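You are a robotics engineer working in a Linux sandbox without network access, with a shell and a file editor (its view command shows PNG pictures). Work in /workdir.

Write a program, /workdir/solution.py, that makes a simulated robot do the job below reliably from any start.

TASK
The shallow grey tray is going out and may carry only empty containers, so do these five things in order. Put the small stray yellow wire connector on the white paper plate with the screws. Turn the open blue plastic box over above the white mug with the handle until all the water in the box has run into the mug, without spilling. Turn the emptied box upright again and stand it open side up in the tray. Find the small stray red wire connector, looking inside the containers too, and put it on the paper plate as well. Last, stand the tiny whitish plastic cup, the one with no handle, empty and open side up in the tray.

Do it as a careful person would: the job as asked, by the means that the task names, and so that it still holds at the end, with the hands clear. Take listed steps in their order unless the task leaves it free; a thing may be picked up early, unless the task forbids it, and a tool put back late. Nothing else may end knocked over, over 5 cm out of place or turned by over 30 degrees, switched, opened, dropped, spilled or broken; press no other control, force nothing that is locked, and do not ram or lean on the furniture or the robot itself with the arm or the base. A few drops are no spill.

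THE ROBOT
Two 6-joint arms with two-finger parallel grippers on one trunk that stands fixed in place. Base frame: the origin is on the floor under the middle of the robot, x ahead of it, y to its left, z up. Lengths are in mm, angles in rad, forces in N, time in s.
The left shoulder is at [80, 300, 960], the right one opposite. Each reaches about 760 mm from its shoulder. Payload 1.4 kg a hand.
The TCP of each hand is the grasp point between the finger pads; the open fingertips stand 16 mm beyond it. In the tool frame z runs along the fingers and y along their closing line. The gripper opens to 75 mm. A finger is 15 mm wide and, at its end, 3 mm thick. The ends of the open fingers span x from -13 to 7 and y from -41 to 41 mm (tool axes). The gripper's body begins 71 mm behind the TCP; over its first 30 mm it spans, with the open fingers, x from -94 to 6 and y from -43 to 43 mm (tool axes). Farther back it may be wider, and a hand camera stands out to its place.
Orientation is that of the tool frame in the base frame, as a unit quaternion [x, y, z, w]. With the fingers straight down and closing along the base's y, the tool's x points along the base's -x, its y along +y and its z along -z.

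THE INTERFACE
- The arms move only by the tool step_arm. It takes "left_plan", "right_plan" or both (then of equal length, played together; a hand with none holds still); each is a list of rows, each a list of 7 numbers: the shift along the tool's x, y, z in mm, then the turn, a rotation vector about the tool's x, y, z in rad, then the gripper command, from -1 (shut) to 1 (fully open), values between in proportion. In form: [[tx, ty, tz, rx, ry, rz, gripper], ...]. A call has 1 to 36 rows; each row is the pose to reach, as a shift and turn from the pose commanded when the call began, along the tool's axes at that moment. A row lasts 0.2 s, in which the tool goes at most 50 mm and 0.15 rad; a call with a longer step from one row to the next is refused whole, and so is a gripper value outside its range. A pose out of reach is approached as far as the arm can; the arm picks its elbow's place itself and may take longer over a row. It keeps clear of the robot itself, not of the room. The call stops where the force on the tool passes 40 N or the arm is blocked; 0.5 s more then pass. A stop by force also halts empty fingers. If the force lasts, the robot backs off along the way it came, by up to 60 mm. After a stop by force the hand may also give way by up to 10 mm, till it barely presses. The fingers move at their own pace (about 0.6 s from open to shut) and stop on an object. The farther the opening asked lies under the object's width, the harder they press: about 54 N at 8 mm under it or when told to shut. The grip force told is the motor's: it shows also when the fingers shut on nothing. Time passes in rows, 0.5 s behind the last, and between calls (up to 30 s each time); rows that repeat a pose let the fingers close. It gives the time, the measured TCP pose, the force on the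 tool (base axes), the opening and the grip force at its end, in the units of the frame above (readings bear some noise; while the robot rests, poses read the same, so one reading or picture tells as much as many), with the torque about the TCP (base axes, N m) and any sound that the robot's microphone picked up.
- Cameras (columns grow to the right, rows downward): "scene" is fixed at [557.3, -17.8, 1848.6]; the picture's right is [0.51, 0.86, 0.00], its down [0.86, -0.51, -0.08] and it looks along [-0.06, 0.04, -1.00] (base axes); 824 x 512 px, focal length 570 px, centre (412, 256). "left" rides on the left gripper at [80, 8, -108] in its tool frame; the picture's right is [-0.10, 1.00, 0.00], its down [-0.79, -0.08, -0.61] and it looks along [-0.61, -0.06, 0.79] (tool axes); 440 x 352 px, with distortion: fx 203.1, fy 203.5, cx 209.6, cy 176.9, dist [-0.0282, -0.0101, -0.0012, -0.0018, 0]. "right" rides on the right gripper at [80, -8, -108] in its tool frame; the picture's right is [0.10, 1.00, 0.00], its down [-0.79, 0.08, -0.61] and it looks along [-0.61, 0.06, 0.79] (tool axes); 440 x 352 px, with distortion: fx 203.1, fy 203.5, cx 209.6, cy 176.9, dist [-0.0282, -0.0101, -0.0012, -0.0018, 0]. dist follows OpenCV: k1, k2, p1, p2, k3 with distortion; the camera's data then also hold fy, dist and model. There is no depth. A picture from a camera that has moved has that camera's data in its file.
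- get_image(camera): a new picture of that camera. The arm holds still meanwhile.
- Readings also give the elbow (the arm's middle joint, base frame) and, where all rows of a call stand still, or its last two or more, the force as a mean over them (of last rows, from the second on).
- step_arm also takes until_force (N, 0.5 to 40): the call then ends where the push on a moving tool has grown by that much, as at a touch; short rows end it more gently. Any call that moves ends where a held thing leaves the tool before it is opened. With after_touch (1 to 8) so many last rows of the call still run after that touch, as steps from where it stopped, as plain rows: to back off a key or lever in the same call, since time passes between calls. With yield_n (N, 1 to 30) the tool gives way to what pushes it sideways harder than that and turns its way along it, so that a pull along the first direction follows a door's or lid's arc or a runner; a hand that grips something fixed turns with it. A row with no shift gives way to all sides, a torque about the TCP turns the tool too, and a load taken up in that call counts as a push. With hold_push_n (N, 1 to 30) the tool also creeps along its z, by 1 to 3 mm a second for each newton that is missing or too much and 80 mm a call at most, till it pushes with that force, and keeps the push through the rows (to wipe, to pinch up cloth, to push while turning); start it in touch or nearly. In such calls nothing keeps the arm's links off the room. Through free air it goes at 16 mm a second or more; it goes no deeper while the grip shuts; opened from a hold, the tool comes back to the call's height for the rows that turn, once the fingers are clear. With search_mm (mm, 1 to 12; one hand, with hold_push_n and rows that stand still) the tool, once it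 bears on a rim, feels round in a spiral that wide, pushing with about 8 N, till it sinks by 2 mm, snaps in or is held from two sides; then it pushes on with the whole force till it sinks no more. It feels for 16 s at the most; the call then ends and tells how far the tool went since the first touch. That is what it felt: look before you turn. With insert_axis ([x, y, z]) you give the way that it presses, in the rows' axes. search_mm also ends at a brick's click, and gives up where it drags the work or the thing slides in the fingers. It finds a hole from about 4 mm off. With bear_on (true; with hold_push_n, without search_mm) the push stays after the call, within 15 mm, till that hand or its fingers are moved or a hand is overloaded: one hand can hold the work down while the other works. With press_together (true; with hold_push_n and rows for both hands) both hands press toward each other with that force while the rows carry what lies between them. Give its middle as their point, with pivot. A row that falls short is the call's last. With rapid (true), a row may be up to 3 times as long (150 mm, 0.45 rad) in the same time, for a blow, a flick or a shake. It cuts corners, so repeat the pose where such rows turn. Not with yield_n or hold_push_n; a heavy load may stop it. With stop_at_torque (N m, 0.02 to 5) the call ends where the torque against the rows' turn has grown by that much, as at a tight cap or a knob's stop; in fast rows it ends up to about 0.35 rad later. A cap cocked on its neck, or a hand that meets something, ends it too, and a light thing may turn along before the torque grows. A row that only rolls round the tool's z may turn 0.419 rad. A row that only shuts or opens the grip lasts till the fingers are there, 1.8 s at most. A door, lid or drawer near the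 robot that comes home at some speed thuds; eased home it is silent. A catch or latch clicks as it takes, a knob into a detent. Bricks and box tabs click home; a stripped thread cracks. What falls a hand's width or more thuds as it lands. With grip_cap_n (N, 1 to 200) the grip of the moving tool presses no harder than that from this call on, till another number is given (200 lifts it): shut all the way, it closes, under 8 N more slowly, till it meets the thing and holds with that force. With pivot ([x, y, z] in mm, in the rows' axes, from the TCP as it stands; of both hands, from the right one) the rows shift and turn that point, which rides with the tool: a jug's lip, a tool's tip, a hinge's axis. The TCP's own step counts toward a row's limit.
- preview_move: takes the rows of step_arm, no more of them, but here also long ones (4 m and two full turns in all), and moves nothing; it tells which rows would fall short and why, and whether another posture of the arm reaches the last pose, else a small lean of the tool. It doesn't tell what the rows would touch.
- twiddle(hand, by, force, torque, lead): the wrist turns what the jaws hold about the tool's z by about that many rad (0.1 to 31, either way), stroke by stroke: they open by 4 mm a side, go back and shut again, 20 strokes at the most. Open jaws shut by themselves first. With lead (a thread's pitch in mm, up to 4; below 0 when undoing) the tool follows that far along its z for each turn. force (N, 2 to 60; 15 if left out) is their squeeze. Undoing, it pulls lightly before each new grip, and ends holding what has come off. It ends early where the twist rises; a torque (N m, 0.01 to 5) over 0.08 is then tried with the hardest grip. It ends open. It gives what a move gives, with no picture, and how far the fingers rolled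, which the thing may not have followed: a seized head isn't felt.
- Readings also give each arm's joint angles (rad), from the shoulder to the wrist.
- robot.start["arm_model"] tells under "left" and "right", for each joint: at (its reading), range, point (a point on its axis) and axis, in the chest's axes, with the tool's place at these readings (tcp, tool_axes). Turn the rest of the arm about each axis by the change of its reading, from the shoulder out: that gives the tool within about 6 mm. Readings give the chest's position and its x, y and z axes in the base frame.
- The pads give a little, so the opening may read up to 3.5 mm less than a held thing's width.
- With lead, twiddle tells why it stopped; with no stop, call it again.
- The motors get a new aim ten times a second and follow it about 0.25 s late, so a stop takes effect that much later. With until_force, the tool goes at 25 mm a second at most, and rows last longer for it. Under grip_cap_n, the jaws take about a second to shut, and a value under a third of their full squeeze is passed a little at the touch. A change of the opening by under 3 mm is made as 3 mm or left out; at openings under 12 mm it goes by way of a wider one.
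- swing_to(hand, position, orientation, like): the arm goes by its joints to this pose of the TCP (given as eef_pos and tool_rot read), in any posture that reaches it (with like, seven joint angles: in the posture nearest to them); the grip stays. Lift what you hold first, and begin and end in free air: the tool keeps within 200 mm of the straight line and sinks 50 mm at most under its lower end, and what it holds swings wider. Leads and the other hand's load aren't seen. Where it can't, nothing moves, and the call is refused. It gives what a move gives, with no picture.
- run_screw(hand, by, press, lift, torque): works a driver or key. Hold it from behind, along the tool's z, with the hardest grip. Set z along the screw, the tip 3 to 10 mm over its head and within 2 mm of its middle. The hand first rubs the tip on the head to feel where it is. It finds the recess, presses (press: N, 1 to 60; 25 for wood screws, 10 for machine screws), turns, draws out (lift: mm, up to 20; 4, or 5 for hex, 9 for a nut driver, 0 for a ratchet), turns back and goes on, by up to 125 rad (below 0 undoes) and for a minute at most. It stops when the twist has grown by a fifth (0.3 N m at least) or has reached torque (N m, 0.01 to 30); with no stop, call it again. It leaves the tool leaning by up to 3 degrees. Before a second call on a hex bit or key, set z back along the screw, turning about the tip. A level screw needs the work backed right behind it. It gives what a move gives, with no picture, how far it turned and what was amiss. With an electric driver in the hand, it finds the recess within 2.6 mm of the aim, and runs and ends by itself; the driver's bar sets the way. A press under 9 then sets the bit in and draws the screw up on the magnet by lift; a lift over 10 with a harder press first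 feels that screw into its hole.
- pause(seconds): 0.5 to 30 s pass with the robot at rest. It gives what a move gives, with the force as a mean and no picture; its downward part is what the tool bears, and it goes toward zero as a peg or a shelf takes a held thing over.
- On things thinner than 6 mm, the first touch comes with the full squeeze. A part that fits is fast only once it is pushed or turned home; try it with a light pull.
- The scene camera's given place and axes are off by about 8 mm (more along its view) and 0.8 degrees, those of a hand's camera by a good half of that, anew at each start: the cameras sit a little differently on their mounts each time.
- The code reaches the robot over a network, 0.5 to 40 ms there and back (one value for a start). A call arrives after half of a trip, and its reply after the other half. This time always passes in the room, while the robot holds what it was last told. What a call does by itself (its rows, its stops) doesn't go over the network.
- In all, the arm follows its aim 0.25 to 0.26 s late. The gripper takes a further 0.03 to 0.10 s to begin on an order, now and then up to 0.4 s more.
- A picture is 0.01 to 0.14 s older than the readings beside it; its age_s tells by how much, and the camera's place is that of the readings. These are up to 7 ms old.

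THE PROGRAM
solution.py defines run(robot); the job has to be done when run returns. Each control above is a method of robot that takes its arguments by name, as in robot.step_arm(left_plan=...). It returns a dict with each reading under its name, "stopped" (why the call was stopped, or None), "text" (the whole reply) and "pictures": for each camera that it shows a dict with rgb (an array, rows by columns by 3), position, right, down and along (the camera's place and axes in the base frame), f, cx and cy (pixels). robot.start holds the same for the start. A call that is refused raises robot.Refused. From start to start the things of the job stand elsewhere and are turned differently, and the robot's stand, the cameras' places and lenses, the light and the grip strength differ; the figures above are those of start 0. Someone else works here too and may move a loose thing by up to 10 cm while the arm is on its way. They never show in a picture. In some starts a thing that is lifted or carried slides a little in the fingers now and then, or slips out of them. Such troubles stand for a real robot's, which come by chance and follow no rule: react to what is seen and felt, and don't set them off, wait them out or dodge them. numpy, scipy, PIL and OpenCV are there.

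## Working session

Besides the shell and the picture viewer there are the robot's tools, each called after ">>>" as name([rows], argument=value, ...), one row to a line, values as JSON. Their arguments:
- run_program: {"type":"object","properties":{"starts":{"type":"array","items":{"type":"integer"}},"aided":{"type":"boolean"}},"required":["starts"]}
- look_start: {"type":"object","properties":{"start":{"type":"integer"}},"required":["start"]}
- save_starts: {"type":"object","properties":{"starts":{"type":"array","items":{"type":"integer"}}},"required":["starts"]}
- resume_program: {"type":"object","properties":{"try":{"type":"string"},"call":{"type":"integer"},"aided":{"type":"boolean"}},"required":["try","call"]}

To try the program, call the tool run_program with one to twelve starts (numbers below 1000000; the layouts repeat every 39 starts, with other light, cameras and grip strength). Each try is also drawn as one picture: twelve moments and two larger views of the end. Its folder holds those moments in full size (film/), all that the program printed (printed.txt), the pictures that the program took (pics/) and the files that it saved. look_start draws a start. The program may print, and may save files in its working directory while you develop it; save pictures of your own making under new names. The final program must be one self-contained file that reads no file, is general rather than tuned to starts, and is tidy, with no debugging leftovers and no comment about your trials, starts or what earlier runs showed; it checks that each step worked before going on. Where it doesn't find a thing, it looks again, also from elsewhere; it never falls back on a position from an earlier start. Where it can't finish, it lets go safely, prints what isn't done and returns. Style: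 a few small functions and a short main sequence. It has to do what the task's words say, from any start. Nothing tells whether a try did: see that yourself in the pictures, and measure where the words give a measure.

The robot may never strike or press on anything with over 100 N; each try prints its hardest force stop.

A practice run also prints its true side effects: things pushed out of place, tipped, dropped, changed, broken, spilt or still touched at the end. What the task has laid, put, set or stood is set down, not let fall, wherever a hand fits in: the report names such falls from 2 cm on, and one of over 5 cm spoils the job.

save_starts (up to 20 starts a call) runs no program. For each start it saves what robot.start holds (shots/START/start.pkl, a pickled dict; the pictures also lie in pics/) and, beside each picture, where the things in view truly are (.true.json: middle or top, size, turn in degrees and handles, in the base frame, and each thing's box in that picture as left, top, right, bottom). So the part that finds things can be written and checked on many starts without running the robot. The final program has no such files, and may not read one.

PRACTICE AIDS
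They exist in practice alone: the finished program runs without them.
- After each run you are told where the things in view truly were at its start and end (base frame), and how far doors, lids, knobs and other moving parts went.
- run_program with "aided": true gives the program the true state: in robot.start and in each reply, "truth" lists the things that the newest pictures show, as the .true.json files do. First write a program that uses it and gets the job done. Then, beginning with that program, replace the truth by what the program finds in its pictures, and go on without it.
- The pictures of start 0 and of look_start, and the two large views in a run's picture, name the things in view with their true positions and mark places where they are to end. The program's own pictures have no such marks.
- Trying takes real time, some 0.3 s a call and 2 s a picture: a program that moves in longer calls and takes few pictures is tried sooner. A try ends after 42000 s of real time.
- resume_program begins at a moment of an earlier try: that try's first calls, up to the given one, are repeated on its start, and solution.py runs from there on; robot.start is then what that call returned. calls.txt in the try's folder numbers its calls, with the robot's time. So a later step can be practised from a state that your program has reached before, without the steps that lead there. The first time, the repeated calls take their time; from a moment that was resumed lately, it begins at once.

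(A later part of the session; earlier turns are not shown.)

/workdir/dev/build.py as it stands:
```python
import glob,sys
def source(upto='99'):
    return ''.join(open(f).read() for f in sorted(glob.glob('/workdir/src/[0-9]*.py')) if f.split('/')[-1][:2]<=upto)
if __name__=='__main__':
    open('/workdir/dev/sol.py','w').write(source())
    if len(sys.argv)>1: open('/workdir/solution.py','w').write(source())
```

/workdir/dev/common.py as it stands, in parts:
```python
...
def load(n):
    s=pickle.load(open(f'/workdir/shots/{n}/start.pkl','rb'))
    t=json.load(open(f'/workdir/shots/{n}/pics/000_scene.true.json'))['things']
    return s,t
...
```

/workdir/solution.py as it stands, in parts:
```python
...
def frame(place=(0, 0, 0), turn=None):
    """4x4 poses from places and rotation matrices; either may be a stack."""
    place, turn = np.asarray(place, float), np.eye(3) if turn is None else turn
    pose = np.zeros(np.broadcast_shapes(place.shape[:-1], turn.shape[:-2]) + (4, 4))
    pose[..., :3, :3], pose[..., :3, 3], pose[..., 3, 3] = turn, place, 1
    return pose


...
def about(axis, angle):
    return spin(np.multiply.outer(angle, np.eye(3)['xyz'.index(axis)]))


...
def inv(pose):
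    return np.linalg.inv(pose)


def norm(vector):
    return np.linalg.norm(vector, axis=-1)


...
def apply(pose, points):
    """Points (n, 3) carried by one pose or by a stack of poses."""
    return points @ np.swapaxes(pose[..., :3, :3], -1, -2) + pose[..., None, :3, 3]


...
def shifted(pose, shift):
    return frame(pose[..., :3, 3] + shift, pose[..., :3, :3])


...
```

>>> run_program(starts=[7039,7062,7052,7059,7061,7066,7067,7068,7069,7070,7071,7072], aided=true)

```text
start 7039: the program ran to its end; ended at 257 s after 133 calls; force stops 0; side effects: none; picture: runs/037_start7039/film.png
truly, at the start (base frame, mm): wire connector middle [424.0, -28.0, 764.0], turned 135.0 degrees; paper plate middle [610.0, -192.0, 757.0], turned 135.0 degrees; single outlet box middle [515.0, 206.0, 782.0], turned -41.0 degrees; mug middle [584.0, 71.0, 795.0], turned -83.0 degrees; fixings tray middle [424.0, -28.0, 767.0], turned 135.0 degrees; wire connector middle [299.0, -232.0, 764.0], turned 135.0 degrees; small cup middle [299.0, -232.0, 763.0], turned 135.0 degrees; drink can middle [393.0, -235.0, 808.0], turned 150.0 degrees; cleated plank top middle [451.0, -289.0, 719.0], turned 135.0 degrees; work glove middle [155.0, -270.0, 754.0]; wooden stake middle [499.0, -431.0, 755.0], turned 141.0 degrees; wooden stake middle [405.0, -514.0, 755.0], turned 138.0 degrees; wood screw middle [559.0, -215.0, 756.0], turned 135.0 degrees; layout sheet middle [660.0, 325.0, 748.0], its own corners [[831.0, 365.0, 748.0], [664.0, 501.0, 745.0], [488.0, 284.0, 748.0], [656.0, 148.0, 744.0]], 100% lying open; wood screw middle [579.0, -187.0, 756.0], turned 125.0 degrees; wood screw middle [603.0, -234.0, 756.0], turned 150.0 degrees
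truly, at the end (base frame, mm): wire connector middle [608.0, -146.0, 765.0], turned 151.0 degrees; paper plate middle [610.0, -192.0, 757.0], turned 135.0 degrees; single outlet box middle [386.0, 2.0, 786.0], turned -46.0 degrees; mug middle [583.0, 71.0, 795.0], turned -83.0 degrees; fixings tray middle [424.0, -28.0, 767.0], turned 135.0 degrees; wire connector middle [599.0, -252.0, 765.0], turned 46.0 degrees; small cup middle [453.0, -68.0, 767.0], turned -44.0 degrees; wooden stake middle [405.0, -514.0, 755.0], turned 138.0 degrees; cleated plank top middle [451.0, -289.0, 719.0], turned 135.0 degrees; wooden stake middle [499.0, -431.0, 755.0], turned 141.0 degrees
133 257 The job is done.
133 257 real 1378

start 7062: the program ran to its end; ended at 251 s after 126 calls; force stops 0; side effects: none; picture: runs/037_start7062/film.png
truly, at the start (base frame, mm): wire connector middle [424.0, 42.0, 764.0], turned 135.0 degrees; paper plate middle [610.0, -122.0, 757.0], turned 135.0 degrees; single outlet box middle [456.0, 192.0, 782.0], turned 23.0 degrees; mug middle [569.0, 118.0, 795.0], turned -166.0 degrees; fixings tray middle [424.0, 42.0, 767.0], turned 135.0 degrees; wire connector middle [299.0, -161.0, 764.0], turned 135.0 degrees; small cup middle [299.0, -161.0, 763.0], turned 135.0 degrees; drink can middle [393.0, -164.0, 808.0], turned 150.0 degrees; wooden stake middle [499.0, -360.0, 755.0], turned 141.0 degrees; cleated plank top middle [451.0, -218.0, 719.0], turned 135.0 degrees; wooden stake middle [405.0, -443.0, 755.0], turned 138.0 degrees; wood screw middle [559.0, -144.0, 756.0], turned 135.0 degrees; wood screw middle [603.0, -163.0, 756.0], turned 150.0 degrees; wood screw middle [579.0, -117.0, 756.0],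 turned 125.0 degrees; work glove middle [155.0, -199.0, 754.0]; wood screw middle [624.0, -136.0, 756.0], turned 140.0 degrees
truly, at the end (base frame, mm): wire connector middle [619.0, -78.0, 765.0], turned 150.0 degrees; paper plate middle [610.0, -122.0, 757.0], turned 135.0 degrees; single outlet box middle [394.0, 70.0, 786.0], turned 134.0 degrees; mug middle [569.0, 118.0, 795.0], turned -166.0 degrees; fixings tray middle [424.0, 42.0, 767.0], turned 135.0 degrees; wire connector middle [581.0, -79.0, 765.0], turned 105.0 degrees; small cup middle [453.0, 2.0, 767.0], turned 135.0 degrees; wooden stake middle [405.0, -443.0, 755.0], turned 138.0 degrees; cleated plank top middle [451.0, -218.0, 719.0], turned 135.0 degrees; wooden stake middle [499.0, -360.0, 755.0], turned 141.0 degrees
126 251 The job is done.
126 251 real 1361

start 7052: the program ran to its end; ended at 286 s after 137 calls; force stops 0; side effects: none; picture: runs/037_start7052/film.png
truly, at the start (base frame, mm): wire connector middle [424.0, 42.0, 764.0], turned 135.0 degrees; paper plate middle [610.0, -122.0, 757.0], turned 135.0 degrees; single outlet box middle [525.0, 257.0, 782.0], turned 96.0 degrees; mug middle [583.0, 136.0, 795.0], turned -158.0 degrees; fixings tray middle [424.0, 42.0, 767.0], turned 135.0 degrees; wire connector middle [299.0, -161.0, 764.0], turned 135.0 degrees; small cup middle [299.0, -161.0, 763.0], turned 135.0 degrees; drink can middle [393.0, -164.0, 808.0], turned 150.0 degrees; wooden stake middle [499.0, -360.0, 755.0], turned 141.0 degrees; cleated plank top middle [451.0, -218.0, 719.0], turned 135.0 degrees; wooden stake middle [405.0, -443.0, 755.0], turned 138.0 degrees; wood screw middle [559.0, -144.0, 756.0],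 turned 135.0 degrees; wood screw middle [603.0, -163.0, 756.0], turned 150.0 degrees; wood screw middle [579.0, -117.0, 756.0], turned 125.0 degrees; work glove middle [155.0, -199.0, 754.0]; wood screw middle [624.0, -136.0, 756.0], turned 140.0 degrees
truly, at the end (base frame, mm): wire connector middle [606.0, -80.0, 765.0], turned 121.0 degrees; paper plate middle [610.0, -122.0, 757.0], turned 135.0 degrees; single outlet box middle [393.0, 69.0, 786.0], turned 135.0 degrees; mug middle [583.0, 136.0, 795.0], turned -158.0 degrees; fixings tray middle [424.0, 42.0, 767.0], turned 135.0 degrees; wire connector middle [549.0, -113.0, 765.0], turned 89.0 degrees; small cup middle [448.0, 8.0, 767.0], turned -60.0 degrees; wooden stake middle [405.0, -443.0, 755.0], turned 138.0 degrees; cleated plank top middle [451.0, -218.0, 719.0], turned 135.0 degrees
24 51 Setback: the cup seems to have moved.
94 195 Setback: the can seems to have moved.
137 286 The job is done.
137 286 real 1480

start 7059: the program ran to its end; ended at 243 s after 126 calls; force stops 0; side effects: none; picture: runs/037_start7059/film.png
truly, at the start (base frame, mm): wire connector middle [460.0, 7.0, 764.0], turned 135.0 degrees; paper plate middle [645.0, -157.0, 757.0], turned 135.0 degrees; single outlet box middle [535.0, 207.0, 782.0], turned -79.0 degrees; mug middle [587.0, 77.0, 795.0], turned 140.0 degrees; fixings tray middle [460.0, 7.0, 767.0], turned 135.0 degrees; wire connector middle [334.0, -196.0, 764.0], turned 135.0 degrees; small cup middle [334.0, -196.0, 763.0], turned 135.0 degrees; drink can middle [428.0, -199.0, 808.0], turned 150.0 degrees; cleated plank top middle [487.0, -254.0, 719.0], turned 135.0 degrees; wooden stake middle [535.0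, -396.0, 755.0], turned 141.0 degrees; wooden stake middle [440.0, -478.0, 755.0], turned 138.0 degrees; work glove middle [191.0, -235.0, 754.0]; wood screw middle [594.0, -180.0, 756.0], turned 135.0 degrees; wood screw middle [639.0, -199.0, 756.0], turned 150.0 degrees; wood screw middle [614.0, -152.0, 756.0], turned 125.0 degrees; wood screw middle [659.0, -171.0, 756.0], turned 140.0 degrees
truly, at the end (base frame, mm): wire connector middle [603.0, -167.0, 765.0], turned 120.0 degrees; paper plate middle [645.0, -157.0, 757.0], turned 135.0 degrees; single outlet box middle [424.0, 31.0, 786.0], turned -46.0 degrees; mug middle [587.0, 77.0, 795.0], turned 140.0 degrees; fixings tray middle [460.0, 7.0, 767.0], turned 135.0 degrees; wire connector middle [636.0, -216.0, 765.0], turned 62.0 degrees; small cup middle [490.0, -34.0, 767.0], turned -179.0 degrees; wooden stake middle [440.0, -478.0, 755.0], turned 138.0 degrees; cleated plank top middle [487.0, -254.0, 719.0], turned 135.0 degrees
126 243 The job is done.
126 243 real 1431

start 7061: the program ran to its end; ended at 302 s after 157 calls; force stops 0; side effects: none; picture: runs/037_start7061/film.png
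truly, at the start (base frame, mm): wire connector middle [495.0, 42.0, 764.0], turned 135.0 degrees; paper plate middle [680.0, -122.0, 757.0], turned 135.0 degrees; single outlet box middle [580.0, 287.0, 782.0], turned -176.0 degrees; mug middle [672.0, 151.0, 795.0], turned -42.0 degrees; fixings tray middle [495.0, 42.0, 767.0], turned 135.0 degrees; wire connector middle [370.0, -161.0, 764.0], turned 135.0 degrees; small cup middle [370.0, -161.0, 763.0], turned 135.0 degrees; cleated plank top middle [522.0, -218.0, 719.0], turned 135.0 degrees; drink can middle [463.0, -164.0, 808.0], turned 150.0 degrees; wooden stake middle [476.0, -443.0, 755.0], turned 138.0 degrees; wooden stake middle [570.0, -360.0, 755.0], turned 141.0 degrees; work glove middle [226.0, -199.0, 754.0]; wood screw middle [629.0, -144.0, 756.0], turned 135.0 degrees; wood screw middle [674.0, -163.0, 756.0], turned 150.0 degrees; wood screw middle [650.0, -117.0, 756.0], turned 125.0 degrees; wood screw middle [694.0, -136.0, 756.0], turned 140.0 degrees
truly, at the end (base frame, mm): wire connector middle [617.0, -115.0, 765.0], turned 177.0 degrees; paper plate middle [680.0, -122.0, 757.0], turned 135.0 degrees; single outlet box middle [465.0, 71.0, 786.0], turned 134.0 degrees; mug middle [672.0, 151.0, 795.0], turned -42.0 degrees; fixings tray middle [495.0, 42.0, 767.0], turned 135.0 degrees; wire connector middle [663.0, -180.0, 765.0], turned 60.0 degrees; small cup middle [518.0, -5.0, 767.0], turned 166.0 degrees; wooden stake middle [476.0, -443.0, 755.0], turned 138.0 degrees
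77 140   ! stopped in row 9 (left hand): the held thing left the tool; the commanded pose is now the measured one ['stopped in row 9 (left hand): the held thing left the tool; the commanded pose is now the measured one']
77 140 Setback: the box slipped out of the fingers.
157 302 The job is done.
157 302 real 1896

start 7066: the program ran to its end; ended at 251 s after 127 calls; force stops 0; side effects: none; picture: runs/037_start7066/film.png
truly, at the start (base frame, mm): wire connector middle [424.0, 42.0, 764.0], turned 135.0 degrees; paper plate middle [610.0, -122.0, 757.0], turned 135.0 degrees; single outlet box middle [470.0, 201.0, 782.0], turned -45.0 degrees; mug middle [580.0, 115.0, 795.0], turned 32.0 degrees; fixings tray middle [424.0, 42.0, 767.0], turned 135.0 degrees; wire connector middle [299.0, -161.0, 764.0], turned 135.0 degrees; small cup middle [299.0, -161.0, 763.0], turned 135.0 degrees; drink can middle [393.0, -164.0, 808.0], turned 150.0 degrees; wooden stake middle [499.0, -360.0, 755.0], turned 141.0 degrees; cleated plank top middle [451.0, -218.0, 719.0], turned 135.0 degrees; wooden stake middle [405.0, -443.0, 755.0], turned 138.0 degrees; wood screw middle [559.0, -144.0, 756.0], turned 135.0 degrees; wood screw middle [603.0, -163.0, 756.0], turned 150.0 degrees; wood screw middle [579.0, -117.0, 756.0], turned 125.0 degrees; work glove middle [155.0, -199.0, 754.0]; wood screw middle [624.0, -136.0, 756.0], turned 140.0 degrees
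truly, at the end (base frame, mm): wire connector middle [579.0, -80.0, 765.0], turned -180.0 degrees; paper plate middle [610.0, -122.0, 757.0], turned 135.0 degrees; single outlet box middle [384.0, 71.0, 786.0], turned -47.0 degrees; mug middle [580.0, 115.0, 795.0], turned 32.0 degrees; fixings tray middle [424.0, 42.0, 767.0], turned 135.0 degrees; wire connector middle [560.0, -124.0, 765.0], turned 90.0 degrees; small cup middle [460.0, 5.0, 767.0], turned 135.0 degrees; wooden stake middle [405.0, -443.0, 755.0], turned 138.0 degrees
127 251 The job is done.
127 251 real 1529

start 7067: the program ran to its end; ended at 247 s after 130 calls; force stops 0; side effects: none; picture: runs/037_start7067/film.png
truly, at the start (base frame, mm): wire connector middle [460.0, 7.0, 764.0], turned 135.0 degrees; paper plate middle [645.0, -157.0, 757.0], turned 135.0 degrees; single outlet box middle [532.0, 146.0, 782.0], turned 100.0 degrees; mug middle [635.0, 58.0, 795.0], turned -45.0 degrees; fixings tray middle [460.0, 7.0, 767.0], turned 135.0 degrees; wire connector middle [334.0, -196.0, 764.0], turned 135.0 degrees; small cup middle [334.0, -196.0, 763.0], turned 135.0 degrees; drink can middle [428.0, -199.0, 808.0], turned 150.0 degrees; cleated plank top middle [487.0, -254.0, 719.0], turned 135.0 degrees; wooden stake middle [535.0, -396.0, 755.0], turned 141.0 degrees; wooden stake middle [440.0, -478.0, 755.0], turned 138.0 degrees; work glove middle [191.0, -235.0, 754.0]; wood screw middle [594.0, -180.0, 756.0], turned 135.0 degrees; wood screw middle [639.0, -199.0, 756.0], turned 150.0 degrees; wood screw middle [614.0, -152.0, 756.0], turned 125.0 degrees; wood screw middle [659.0, -171.0, 756.0], turned 140.0 degrees
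truly, at the end (base frame, mm): wire connector middle [592.0, -160.0, 765.0], turned 150.0 degrees; paper plate middle [645.0, -157.0, 757.0], turned 135.0 degrees; single outlet box middle [422.0, 36.0, 786.0], turned 131.0 degrees; mug middle [635.0, 58.0, 795.0], turned -45.0 degrees; fixings tray middle [460.0, 7.0, 767.0], turned 135.0 degrees; wire connector middle [635.0, -217.0, 765.0], turned 62.0 degrees; small cup middle [485.0, -30.0, 767.0], turned 136.0 degrees; wooden stake middle [440.0, -478.0, 755.0], turned 138.0 degrees; cleated plank top middle [487.0, -254.0, 719.0], turned 135.0 degrees
130 247 The job is done.
130 247 real 1471

start 7068: the program ran to its end; ended at 244 s after 127 calls; force stops 0; side effects: none; picture: runs/037_start7068/film.png
truly, at the start (base frame, mm): wire connector middle [460.0, 78.0, 764.0], turned 135.0 degrees; paper plate middle [645.0, -86.0, 757.0], turned 135.0 degrees; single outlet box middle [535.0, 321.0, 782.0], turned -119.0 degrees; mug middle [575.0, 172.0, 795.0], turned -141.0 degrees; fixings tray middle [460.0, 78.0, 767.0], turned 135.0 degrees; wire connector middle [334.0, -126.0, 764.0], turned 135.0 degrees; small cup middle [334.0, -126.0, 763.0], turned 135.0 degrees; wooden stake middle [440.0, -408.0, 755.0], turned 138.0 degrees; cleated plank top middle [487.0, -183.0, 719.0], turned 135.0 degrees; wooden stake middle [535.0, -325.0, 755.0], turned 141.0 degrees; drink can middle [428.0, -128.0, 808.0], turned 150.0 degrees; work glove middle [191.0, -164.0, 754.0]; wood screw middle [594.0, -109.0, 756.0], turned 135.0 degrees; wood screw middle [639.0, -128.0, 756.0], turned 150.0 degrees; wood screw middle [614.0, -81.0, 756.0], turned 125.0 degrees; layout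 sheet middle [695.0, 431.0, 748.0], its own corners [[867.0, 471.0, 748.0], [699.0, 607.0, 745.0], [523.0, 390.0, 747.0], [691.0, 254.0, 744.0]], 100% lying open
truly, at the end (base frame, mm): wire connector middle [637.0, -146.0, 765.0], turned 120.0 degrees; paper plate middle [645.0, -86.0, 757.0], turned 135.0 degrees; single outlet box middle [425.0, 104.0, 786.0], turned -46.0 degrees; mug middle [575.0, 172.0, 795.0], turned -141.0 degrees; fixings tray middle [460.0, 78.0, 767.0], turned 135.0 degrees; wire connector middle [583.0, -79.0, 765.0], turned 105.0 degrees; small cup middle [485.0, 42.0, 767.0], turned 137.0 degrees; wooden stake middle [440.0, -408.0, 755.0], turned 138.0 degrees
127 244 The job is done.
127 244 real 1368

start 7069: the program ran to its end; ended at 265 s after 135 calls; force stops 0; side effects: none; picture: runs/037_start7069/film.png
truly, at the start (base frame, mm): wire connector middle [424.0, 42.0, 764.0], turned 135.0 degrees; paper plate middle [610.0, -122.0, 757.0], turned 135.0 degrees; single outlet box middle [462.0, 208.0, 782.0], turned 60.0 degrees; mug middle [578.0, 133.0, 795.0], turned -62.0 degrees; fixings tray middle [424.0, 42.0, 767.0], turned 135.0 degrees; wire connector middle [299.0, -161.0, 764.0], turned 135.0 degrees; small cup middle [299.0, -161.0, 763.0], turned 135.0 degrees; drink can middle [393.0, -164.0, 808.0], turned 150.0 degrees; wooden stake middle [499.0, -360.0, 755.0], turned 141.0 degrees; cleated plank top middle [451.0, -218.0, 719.0], turned 135.0 degrees; wooden stake middle [405.0, -443.0, 755.0], turned 138.0 degrees; wood screw middle [559.0, -144.0, 756.0], turned 135.0 degrees; wood screw middle [603.0, -163.0, 756.0], turned 150.0 degrees; wood screw middle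 [579.0, -117.0, 756.0], turned 125.0 degrees; work glove middle [155.0, -199.0, 754.0]; wood screw middle [624.0, -136.0, 756.0], turned 140.0 degrees
truly, at the end (base frame, mm): wire connector middle [578.0, -79.0, 765.0], turned 150.0 degrees; paper plate middle [610.0, -122.0, 757.0], turned 135.0 degrees; single outlet box middle [392.0, 73.0, 786.0], turned 135.0 degrees; mug middle [578.0, 133.0, 795.0], turned -62.0 degrees; fixings tray middle [424.0, 42.0, 767.0], turned 135.0 degrees; wire connector middle [602.0, -181.0, 765.0], turned 61.0 degrees; small cup middle [453.0, 0.0, 767.0], turned -75.0 degrees; wooden stake middle [405.0, -443.0, 755.0], turned 138.0 degrees; work glove middle [-13.0, -428.0, 754.0]; cleated plank top middle [451.0, -218.0, 719.0], turned 135.0 degrees
135 265 The job is done.
135 265 real 1434

start 7070: the program ran to its end; ended at 249 s after 135 calls; force stops 0; side effects: none; picture: runs/037_start7070/film.png
truly, at the start (base frame, mm): wire connector middle [495.0, 42.0, 764.0], turned 135.0 degrees; paper plate middle [680.0, -122.0, 757.0], turned 135.0 degrees; single outlet box middle [540.0, 238.0, 782.0], turned -105.0 degrees; mug middle [642.0, 113.0, 795.0], turned 51.0 degrees; fixings tray middle [495.0, 42.0, 767.0], turned 135.0 degrees; wire connector middle [370.0, -161.0, 764.0], turned 135.0 degrees; small cup middle [370.0, -161.0, 763.0], turned 135.0 degrees; cleated plank top middle [522.0, -218.0, 719.0], turned 135.0 degrees; drink can middle [463.0, -164.0, 808.0], turned 150.0 degrees; wooden stake middle [476.0, -443.0, 755.0], turned 138.0 degrees; wooden stake middle [570.0, -360.0, 755.0], turned 141.0 degrees; work glove middle [226.0, -199.0, 754.0]; wood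 screw middle [629.0, -144.0, 756.0], turned 135.0 degrees; wood screw middle [674.0, -163.0, 756.0], turned 150.0 degrees; wood screw middle [650.0, -117.0, 756.0], turned 125.0 degrees; wood screw middle [694.0, -136.0, 756.0], turned 140.0 degrees
truly, at the end (base frame, mm): wire connector middle [621.0, -112.0, 765.0], turned 165.0 degrees; paper plate middle [680.0, -122.0, 757.0], turned 135.0 degrees; single outlet box middle [465.0, 70.0, 786.0], turned -45.0 degrees; mug middle [642.0, 113.0, 795.0], turned 51.0 degrees; fixings tray middle [495.0, 42.0, 767.0], turned 135.0 degrees; wire connector middle [628.0, -164.0, 765.0], turned -165.0 degrees; small cup middle [519.0, -7.0, 767.0], turned -165.0 degrees; wooden stake middle [476.0, -443.0, 755.0], turned 138.0 degrees
135 249 The job is done.
135 249 real 1463

start 7071: the program ran to its end; ended at 270 s after 131 calls; force stops 0; side effects: none; picture: runs/037_start7071/film.png
truly, at the start (base frame, mm): wire connector middle [424.0, 42.0, 764.0], turned 135.0 degrees; paper plate middle [610.0, -122.0, 757.0], turned 135.0 degrees; single outlet box middle [559.0, 293.0, 783.0], turned -40.0 degrees; mug middle [571.0, 132.0, 795.0], turned 135.0 degrees; fixings tray middle [424.0, 42.0, 767.0], turned 135.0 degrees; wire connector middle [299.0, -161.0, 764.0], turned 135.0 degrees; small cup middle [299.0, -161.0, 763.0], turned 135.0 degrees; drink can middle [393.0, -164.0, 808.0], turned 150.0 degrees; wooden stake middle [499.0, -360.0, 755.0], turned 141.0 degrees; cleated plank top middle [451.0, -218.0, 719.0], turned 135.0 degrees; wooden stake middle [405.0, -443.0, 755.0], turned 138.0 degrees; wood screw middle [559.0, -144.0, 756.0], turned 135.0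 degrees; wood screw middle [603.0, -163.0, 756.0], turned 150.0 degrees; wood screw middle [579.0, -117.0, 756.0], turned 125.0 degrees; work glove middle [155.0, -199.0, 754.0]; wood screw middle [624.0, -136.0, 756.0], turned 140.0 degrees
truly, at the end (base frame, mm): wire connector middle [606.0, -78.0, 765.0], turned 45.0 degrees; paper plate middle [610.0, -122.0, 757.0], turned 135.0 degrees; single outlet box middle [393.0, 69.0, 786.0], turned -45.0 degrees; mug middle [571.0, 132.0, 795.0], turned 135.0 degrees; fixings tray middle [424.0, 42.0, 767.0], turned 135.0 degrees; wire connector middle [554.0, -112.0, 765.0], turned 31.0 degrees; small cup middle [445.0, 7.0, 767.0], turned -59.0 degrees; wooden stake middle [405.0, -443.0, 755.0], turned 138.0 degrees; cleated plank top middle [451.0, -218.0, 719.0], turned 135.0 degrees
131 270 The job is done.
131 270 real 1476

start 7072: the program ran to its end; ended at 263 s after 132 calls; force stops 0; side effects: none; picture: runs/037_start7072/film.png
truly, at the start (base frame, mm): wire connector middle [389.0, 7.0, 764.0], turned 135.0 degrees; paper plate middle [574.0, -157.0, 757.0], turned 135.0 degrees; single outlet box middle [539.0, 241.0, 783.0], turned 165.0 degrees; mug middle [608.0, 63.0, 795.0], turned -47.0 degrees; fixings tray middle [389.0, 7.0, 767.0], turned 135.0 degrees; wire connector middle [264.0, -196.0, 764.0], turned 135.0 degrees; small cup middle [264.0, -196.0, 763.0], turned 135.0 degrees; drink can middle [357.0, -199.0, 808.0], turned 150.0 degrees; wooden stake middle [464.0, -396.0, 755.0], turned 141.0 degrees; cleated plank top middle [416.0, -254.0, 719.0], turned 135.0 degrees; wooden stake middle [370.0, -478.0, 755.0], turned 138.0 degrees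; wood screw middle [523.0, -180.0, 756.0], turned 135.0 degrees; wood screw middle [568.0, -199.0, 756.0], turned 150.0 degrees; wood screw middle [544.0, -152.0, 756.0], turned 125.0 degrees; wood screw middle [588.0, -171.0, 756.0], turned 140.0 degrees; layout sheet middle [624.0, 360.0, 748.0], its own corners [[796.0, 400.0, 748.0], [628.0, 536.0, 745.0], [453.0, 320.0, 747.0], [620.0, 184.0, 744.0]], 100% lying open
truly, at the end (base frame, mm): wire connector middle [569.0, -113.0, 765.0], turned 91.0 degrees; paper plate middle [574.0, -157.0, 757.0], turned 135.0 degrees; single outlet box middle [359.0, 33.0, 786.0], turned -29.0 degrees; mug middle [608.0, 63.0, 795.0], turned -47.0 degrees; fixings tray middle [389.0, 7.0, 767.0], turned 135.0 degrees; wire connector middle [602.0, -122.0, 765.0], turned 47.0 degrees; small cup middle [417.0, -33.0, 767.0], turned -179.0 degrees; wooden stake middle [370.0, -478.0, 755.0], turned 138.0 degrees; cleated plank top middle [416.0, -254.0, 719.0], turned 135.0 degrees; wooden stake middle [464.0, -396.0, 755.0], turned 141.0 degrees
132 263 The job is done.
132 263 real 1449
```

```bash
cd /workdir/dev; head -3 ../solution.py; python3 build.py x; wc -l ../solution.py; diff ../solution.py ../out/solution_v6.py | head -30; cat > pc.py <<'EOF'
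"""true clearance between box and mug at each look, and when the mug moved"""
import sys,glob,pickle,numpy as np,sol as S
np.set_printoptions(precision=1,suppress=True,linewidth=200)
for run in sorted(glob.glob('/workdir/runs/%s*/log.pkl'%sys.argv[1])):
    L=pickle.load(open(run,'rb')); out=[]; moves=[]; n=0; last=None
    for k,kind,m in L:
        if k!='mark':
            n+=k!='start'
            for x in m.get('truth',[]):
                if x['name']=='mug' and (x['centre'],x['tilt'])!=last: last=(x['centre'],x['tilt']); moves.append((n,*last))
        elif kind=='look' and m['load']=='box' and m['truth']:
            t={x['name']:x for x in m['truth']}; b=t.get('single outlet box'); g=t.get('mug')
            if not b or not g or b['centre'][2]<860: continue
            est=m['tool']@m['held']; est=S.shifted(est,np.array(b['centre'])-S.apply(est,np.array([[0,0,35.]]))[0])
            mug=S.frame([*g['centre'][:2],747],S.about('z',np.radians(g['yaw'])))@S.frame([-19,0,0])
            a=np.linspace(0,2*np.pi,180); rim=S.apply(S.inv(est)@mug,np.c_[39*np.cos(a),39*np.sin(a),95+0*a])
            d=np.abs(rim-[0,0,35])-[47.5,28.5,35]
            out.append('%d:%.0f'%(b['tilt'],(S.norm(np.maximum(d,0))+np.minimum(d.max(1),0)).min()))
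    print(run.split('/')[-2],' '.join(out),moves[1:] and moves)
EOF
python3 pc.py 036; python3 pc.py 037; grep -v "look\|gauge" ../runs/037_start7061/trace.txt | cut -c1-170 | sed -n 28,50p
```

```text
import sys; sys.path.insert(0,'/workdir/dev')
from harness import run
1420 ../solution.py
1184c1184
<     height = np.interp(np.degrees(angle), (0, 30, 40, 50, 60, 80, 100), (100, 85, 61, 46, 37, 25, 20))
---
>     height = np.interp(np.degrees(angle), (0, 30, 40, 50, 60, 80, 100), (90, 78, 59, 45, 37, 25, 20))
1280,1282c1280,1281
<     def joints(start, end, rise=0):
<         raised = shifted(boxes(start, end), np.outer(rise * ramp(np.arange(19), 0, 8), UP))
<         return arm.solve(raised @ inv(arm.held), (arm.held @ frame(lip))[:3, 3])
---
>     def joints(start, end):
>         return arm.solve(boxes(start, end) @ inv(arm.held), (arm.held @ frame(lip))[:3, 3])
1300,1301c1299,1300
<         if arm.load:                                                # back higher up, as the arm sags on a long sweep
<             arm.sweep(joints(tilt(arm.pose @ arm.held) / how[3], 0, rise=25), 0.7)
---
>         if arm.load:
>             arm.sweep(joints(tilt(arm.pose @ arm.held) / how[3], 0), 0.7)
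036_start7039 0:20 18:19 39:11 58:12 78:14 97:31 4:1 [(0, [584.0, 71.0, 795.0], 0), (75, [585.0, 73.0, 795.0], 0)]
036_start7051 1:20 19:17 39:15 59:17 78:21 97:23 2:16 []
036_start7052 2:15 21:11 41:12 61:9 82:13 100:37 6:12 []
036_start7056 3:23 21:11 39:10 58:14 78:18 97:27 3:16 []
036_start7058 3:18 18:19 40:18 59:17 79:22 96:23 3:13 []
036_start7059 2:24 19:8 39:14 58:14 77:18 96:24 3:12 []
036_start7060 3:20 20:15 39:13 60:16 79:19 99:21 4:16 []
036_start7061 2:19 20:13 39:9 58:10 75:17 97:22 0:12 []
036_start7062 7:8 23:6 40:9 59:12 79:15 98:25 6:3 []
036_start7063 2:22 17:20 39:18 60:18 79:19 98:24 3:15 []
036_start7064 3:10 18:18 39:16 59:14 79:17 98:23 3:10 []
036_start7065 3:13 19:19 40:18 60:15 79:18 98:27 4:10 []
037_start7039 1:31 18:23 38:13 58:12 78:14 97:26 3:39 [(0, [584.0, 71.0, 795.0], 0), (130, [583.0, 71.0, 795.0], 0)]
037_start7052 2:23 22:20 41:14 61:12 82:10 101:35 8:35 []
037_start7059 3:25 19:23 39:15 58:13 77:19 96:25 2:52 []
037_start7061 1:32 18:20 39:17 58:11 77:21 97:20 0:44 []
037_start7062 2:29 21:22 40:14 58:10 78:13 98:25 3:56 []
037_start7066 4:29 23:16 37:17 54:16 72:23 90:21 2:57 []
037_start7067 1:33 19:23 39:20 58:13 78:21 97:24 3:43 []
037_start7068 2:25 17:23 39:15 58:15 78:19 97:24 2:52 []
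037_start7069 2:33 20:19 40:9 59:13 78:17 97:23 1:53 []
037_start7070 1:34 20:19 37:15 58:12 77:19 97:19 3:45 []
037_start7071 0:35 21:16 40:14 59:18 78:16 95:21 2:53 []
037_start7072 1:30 22:21 41:14 59:17 79:15 98:26 3:48 []
64 114  slide (0.2 -0.7 -1.9) F (6 -0 -2)
65 115  fingers (28,) 28.3 0.2
66 117  slide (0.6 -0.5 -0.2) F (-0 0 -2)
68 124 SURVEY pla 1.07/0.66, tra 1.12/0.59, box 0.57/0.59 MOVED 11, mug 1.13/0.56, cup 1.28/0.44, can 0.45/-, yel 0.74/-, red 0.73/- blue 0.00
68 124 PICK box left 3.0 (-0 -50 0) open 75.0
70 130  watch box 1.01, can 0.99, cup 1.00, mug 1.00, pla 1.00, tra 0.98
71 130   check box 0.55 (0.5 -0.8) -0.5 
73 134  slide (0.2 -0.1 0.6) F (-1 0 0)
74 134   check box 0.54 (0.2 -0.5) -0.5 
75 136  slide (0.3 0.6 1.3) F (1 -0 3)
76 137  fingers (0, 200) 56.4 55.2
77 140   ! stopped in row 9 (left hand): the held thing left the tool; the commanded pose is now the measured one ['stopped in row 9 (left hand): the held thing left the 
77 140 Setback: the box slipped out of the fingers.
78 141  fingers (75.0,) 74.8 0.1
80 146 SURVEY pla 1.07/0.66, tra 1.12/0.59, box 0.44/0.57, mug 1.12/0.57, cup 1.27/0.44, can 0.46/-, yel 0.74/-, red 0.74/- blue 0.01
80 146 PICK box left 3.5 (180 -50 0) open 75.0
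82 153  watch box 1.00, can 0.99, cup 1.00, mug 1.00, pla 1.00, tra 0.99
83 153   check box 0.57 (-0.1 -0.1) 0.8 
84 155  slide (0.1 0.8 0.5) F (-1 1 1)
85 155   check box 0.56 (-0.2 -0.4) -0.5 
87 158  slide (0.4 0.3 0.2) F (-2 0 2)
88 160  fingers (0, 200) 56.4 54.9
89 162  slide (-6.8 0.2 -9.1) F (1 1 -3)
```

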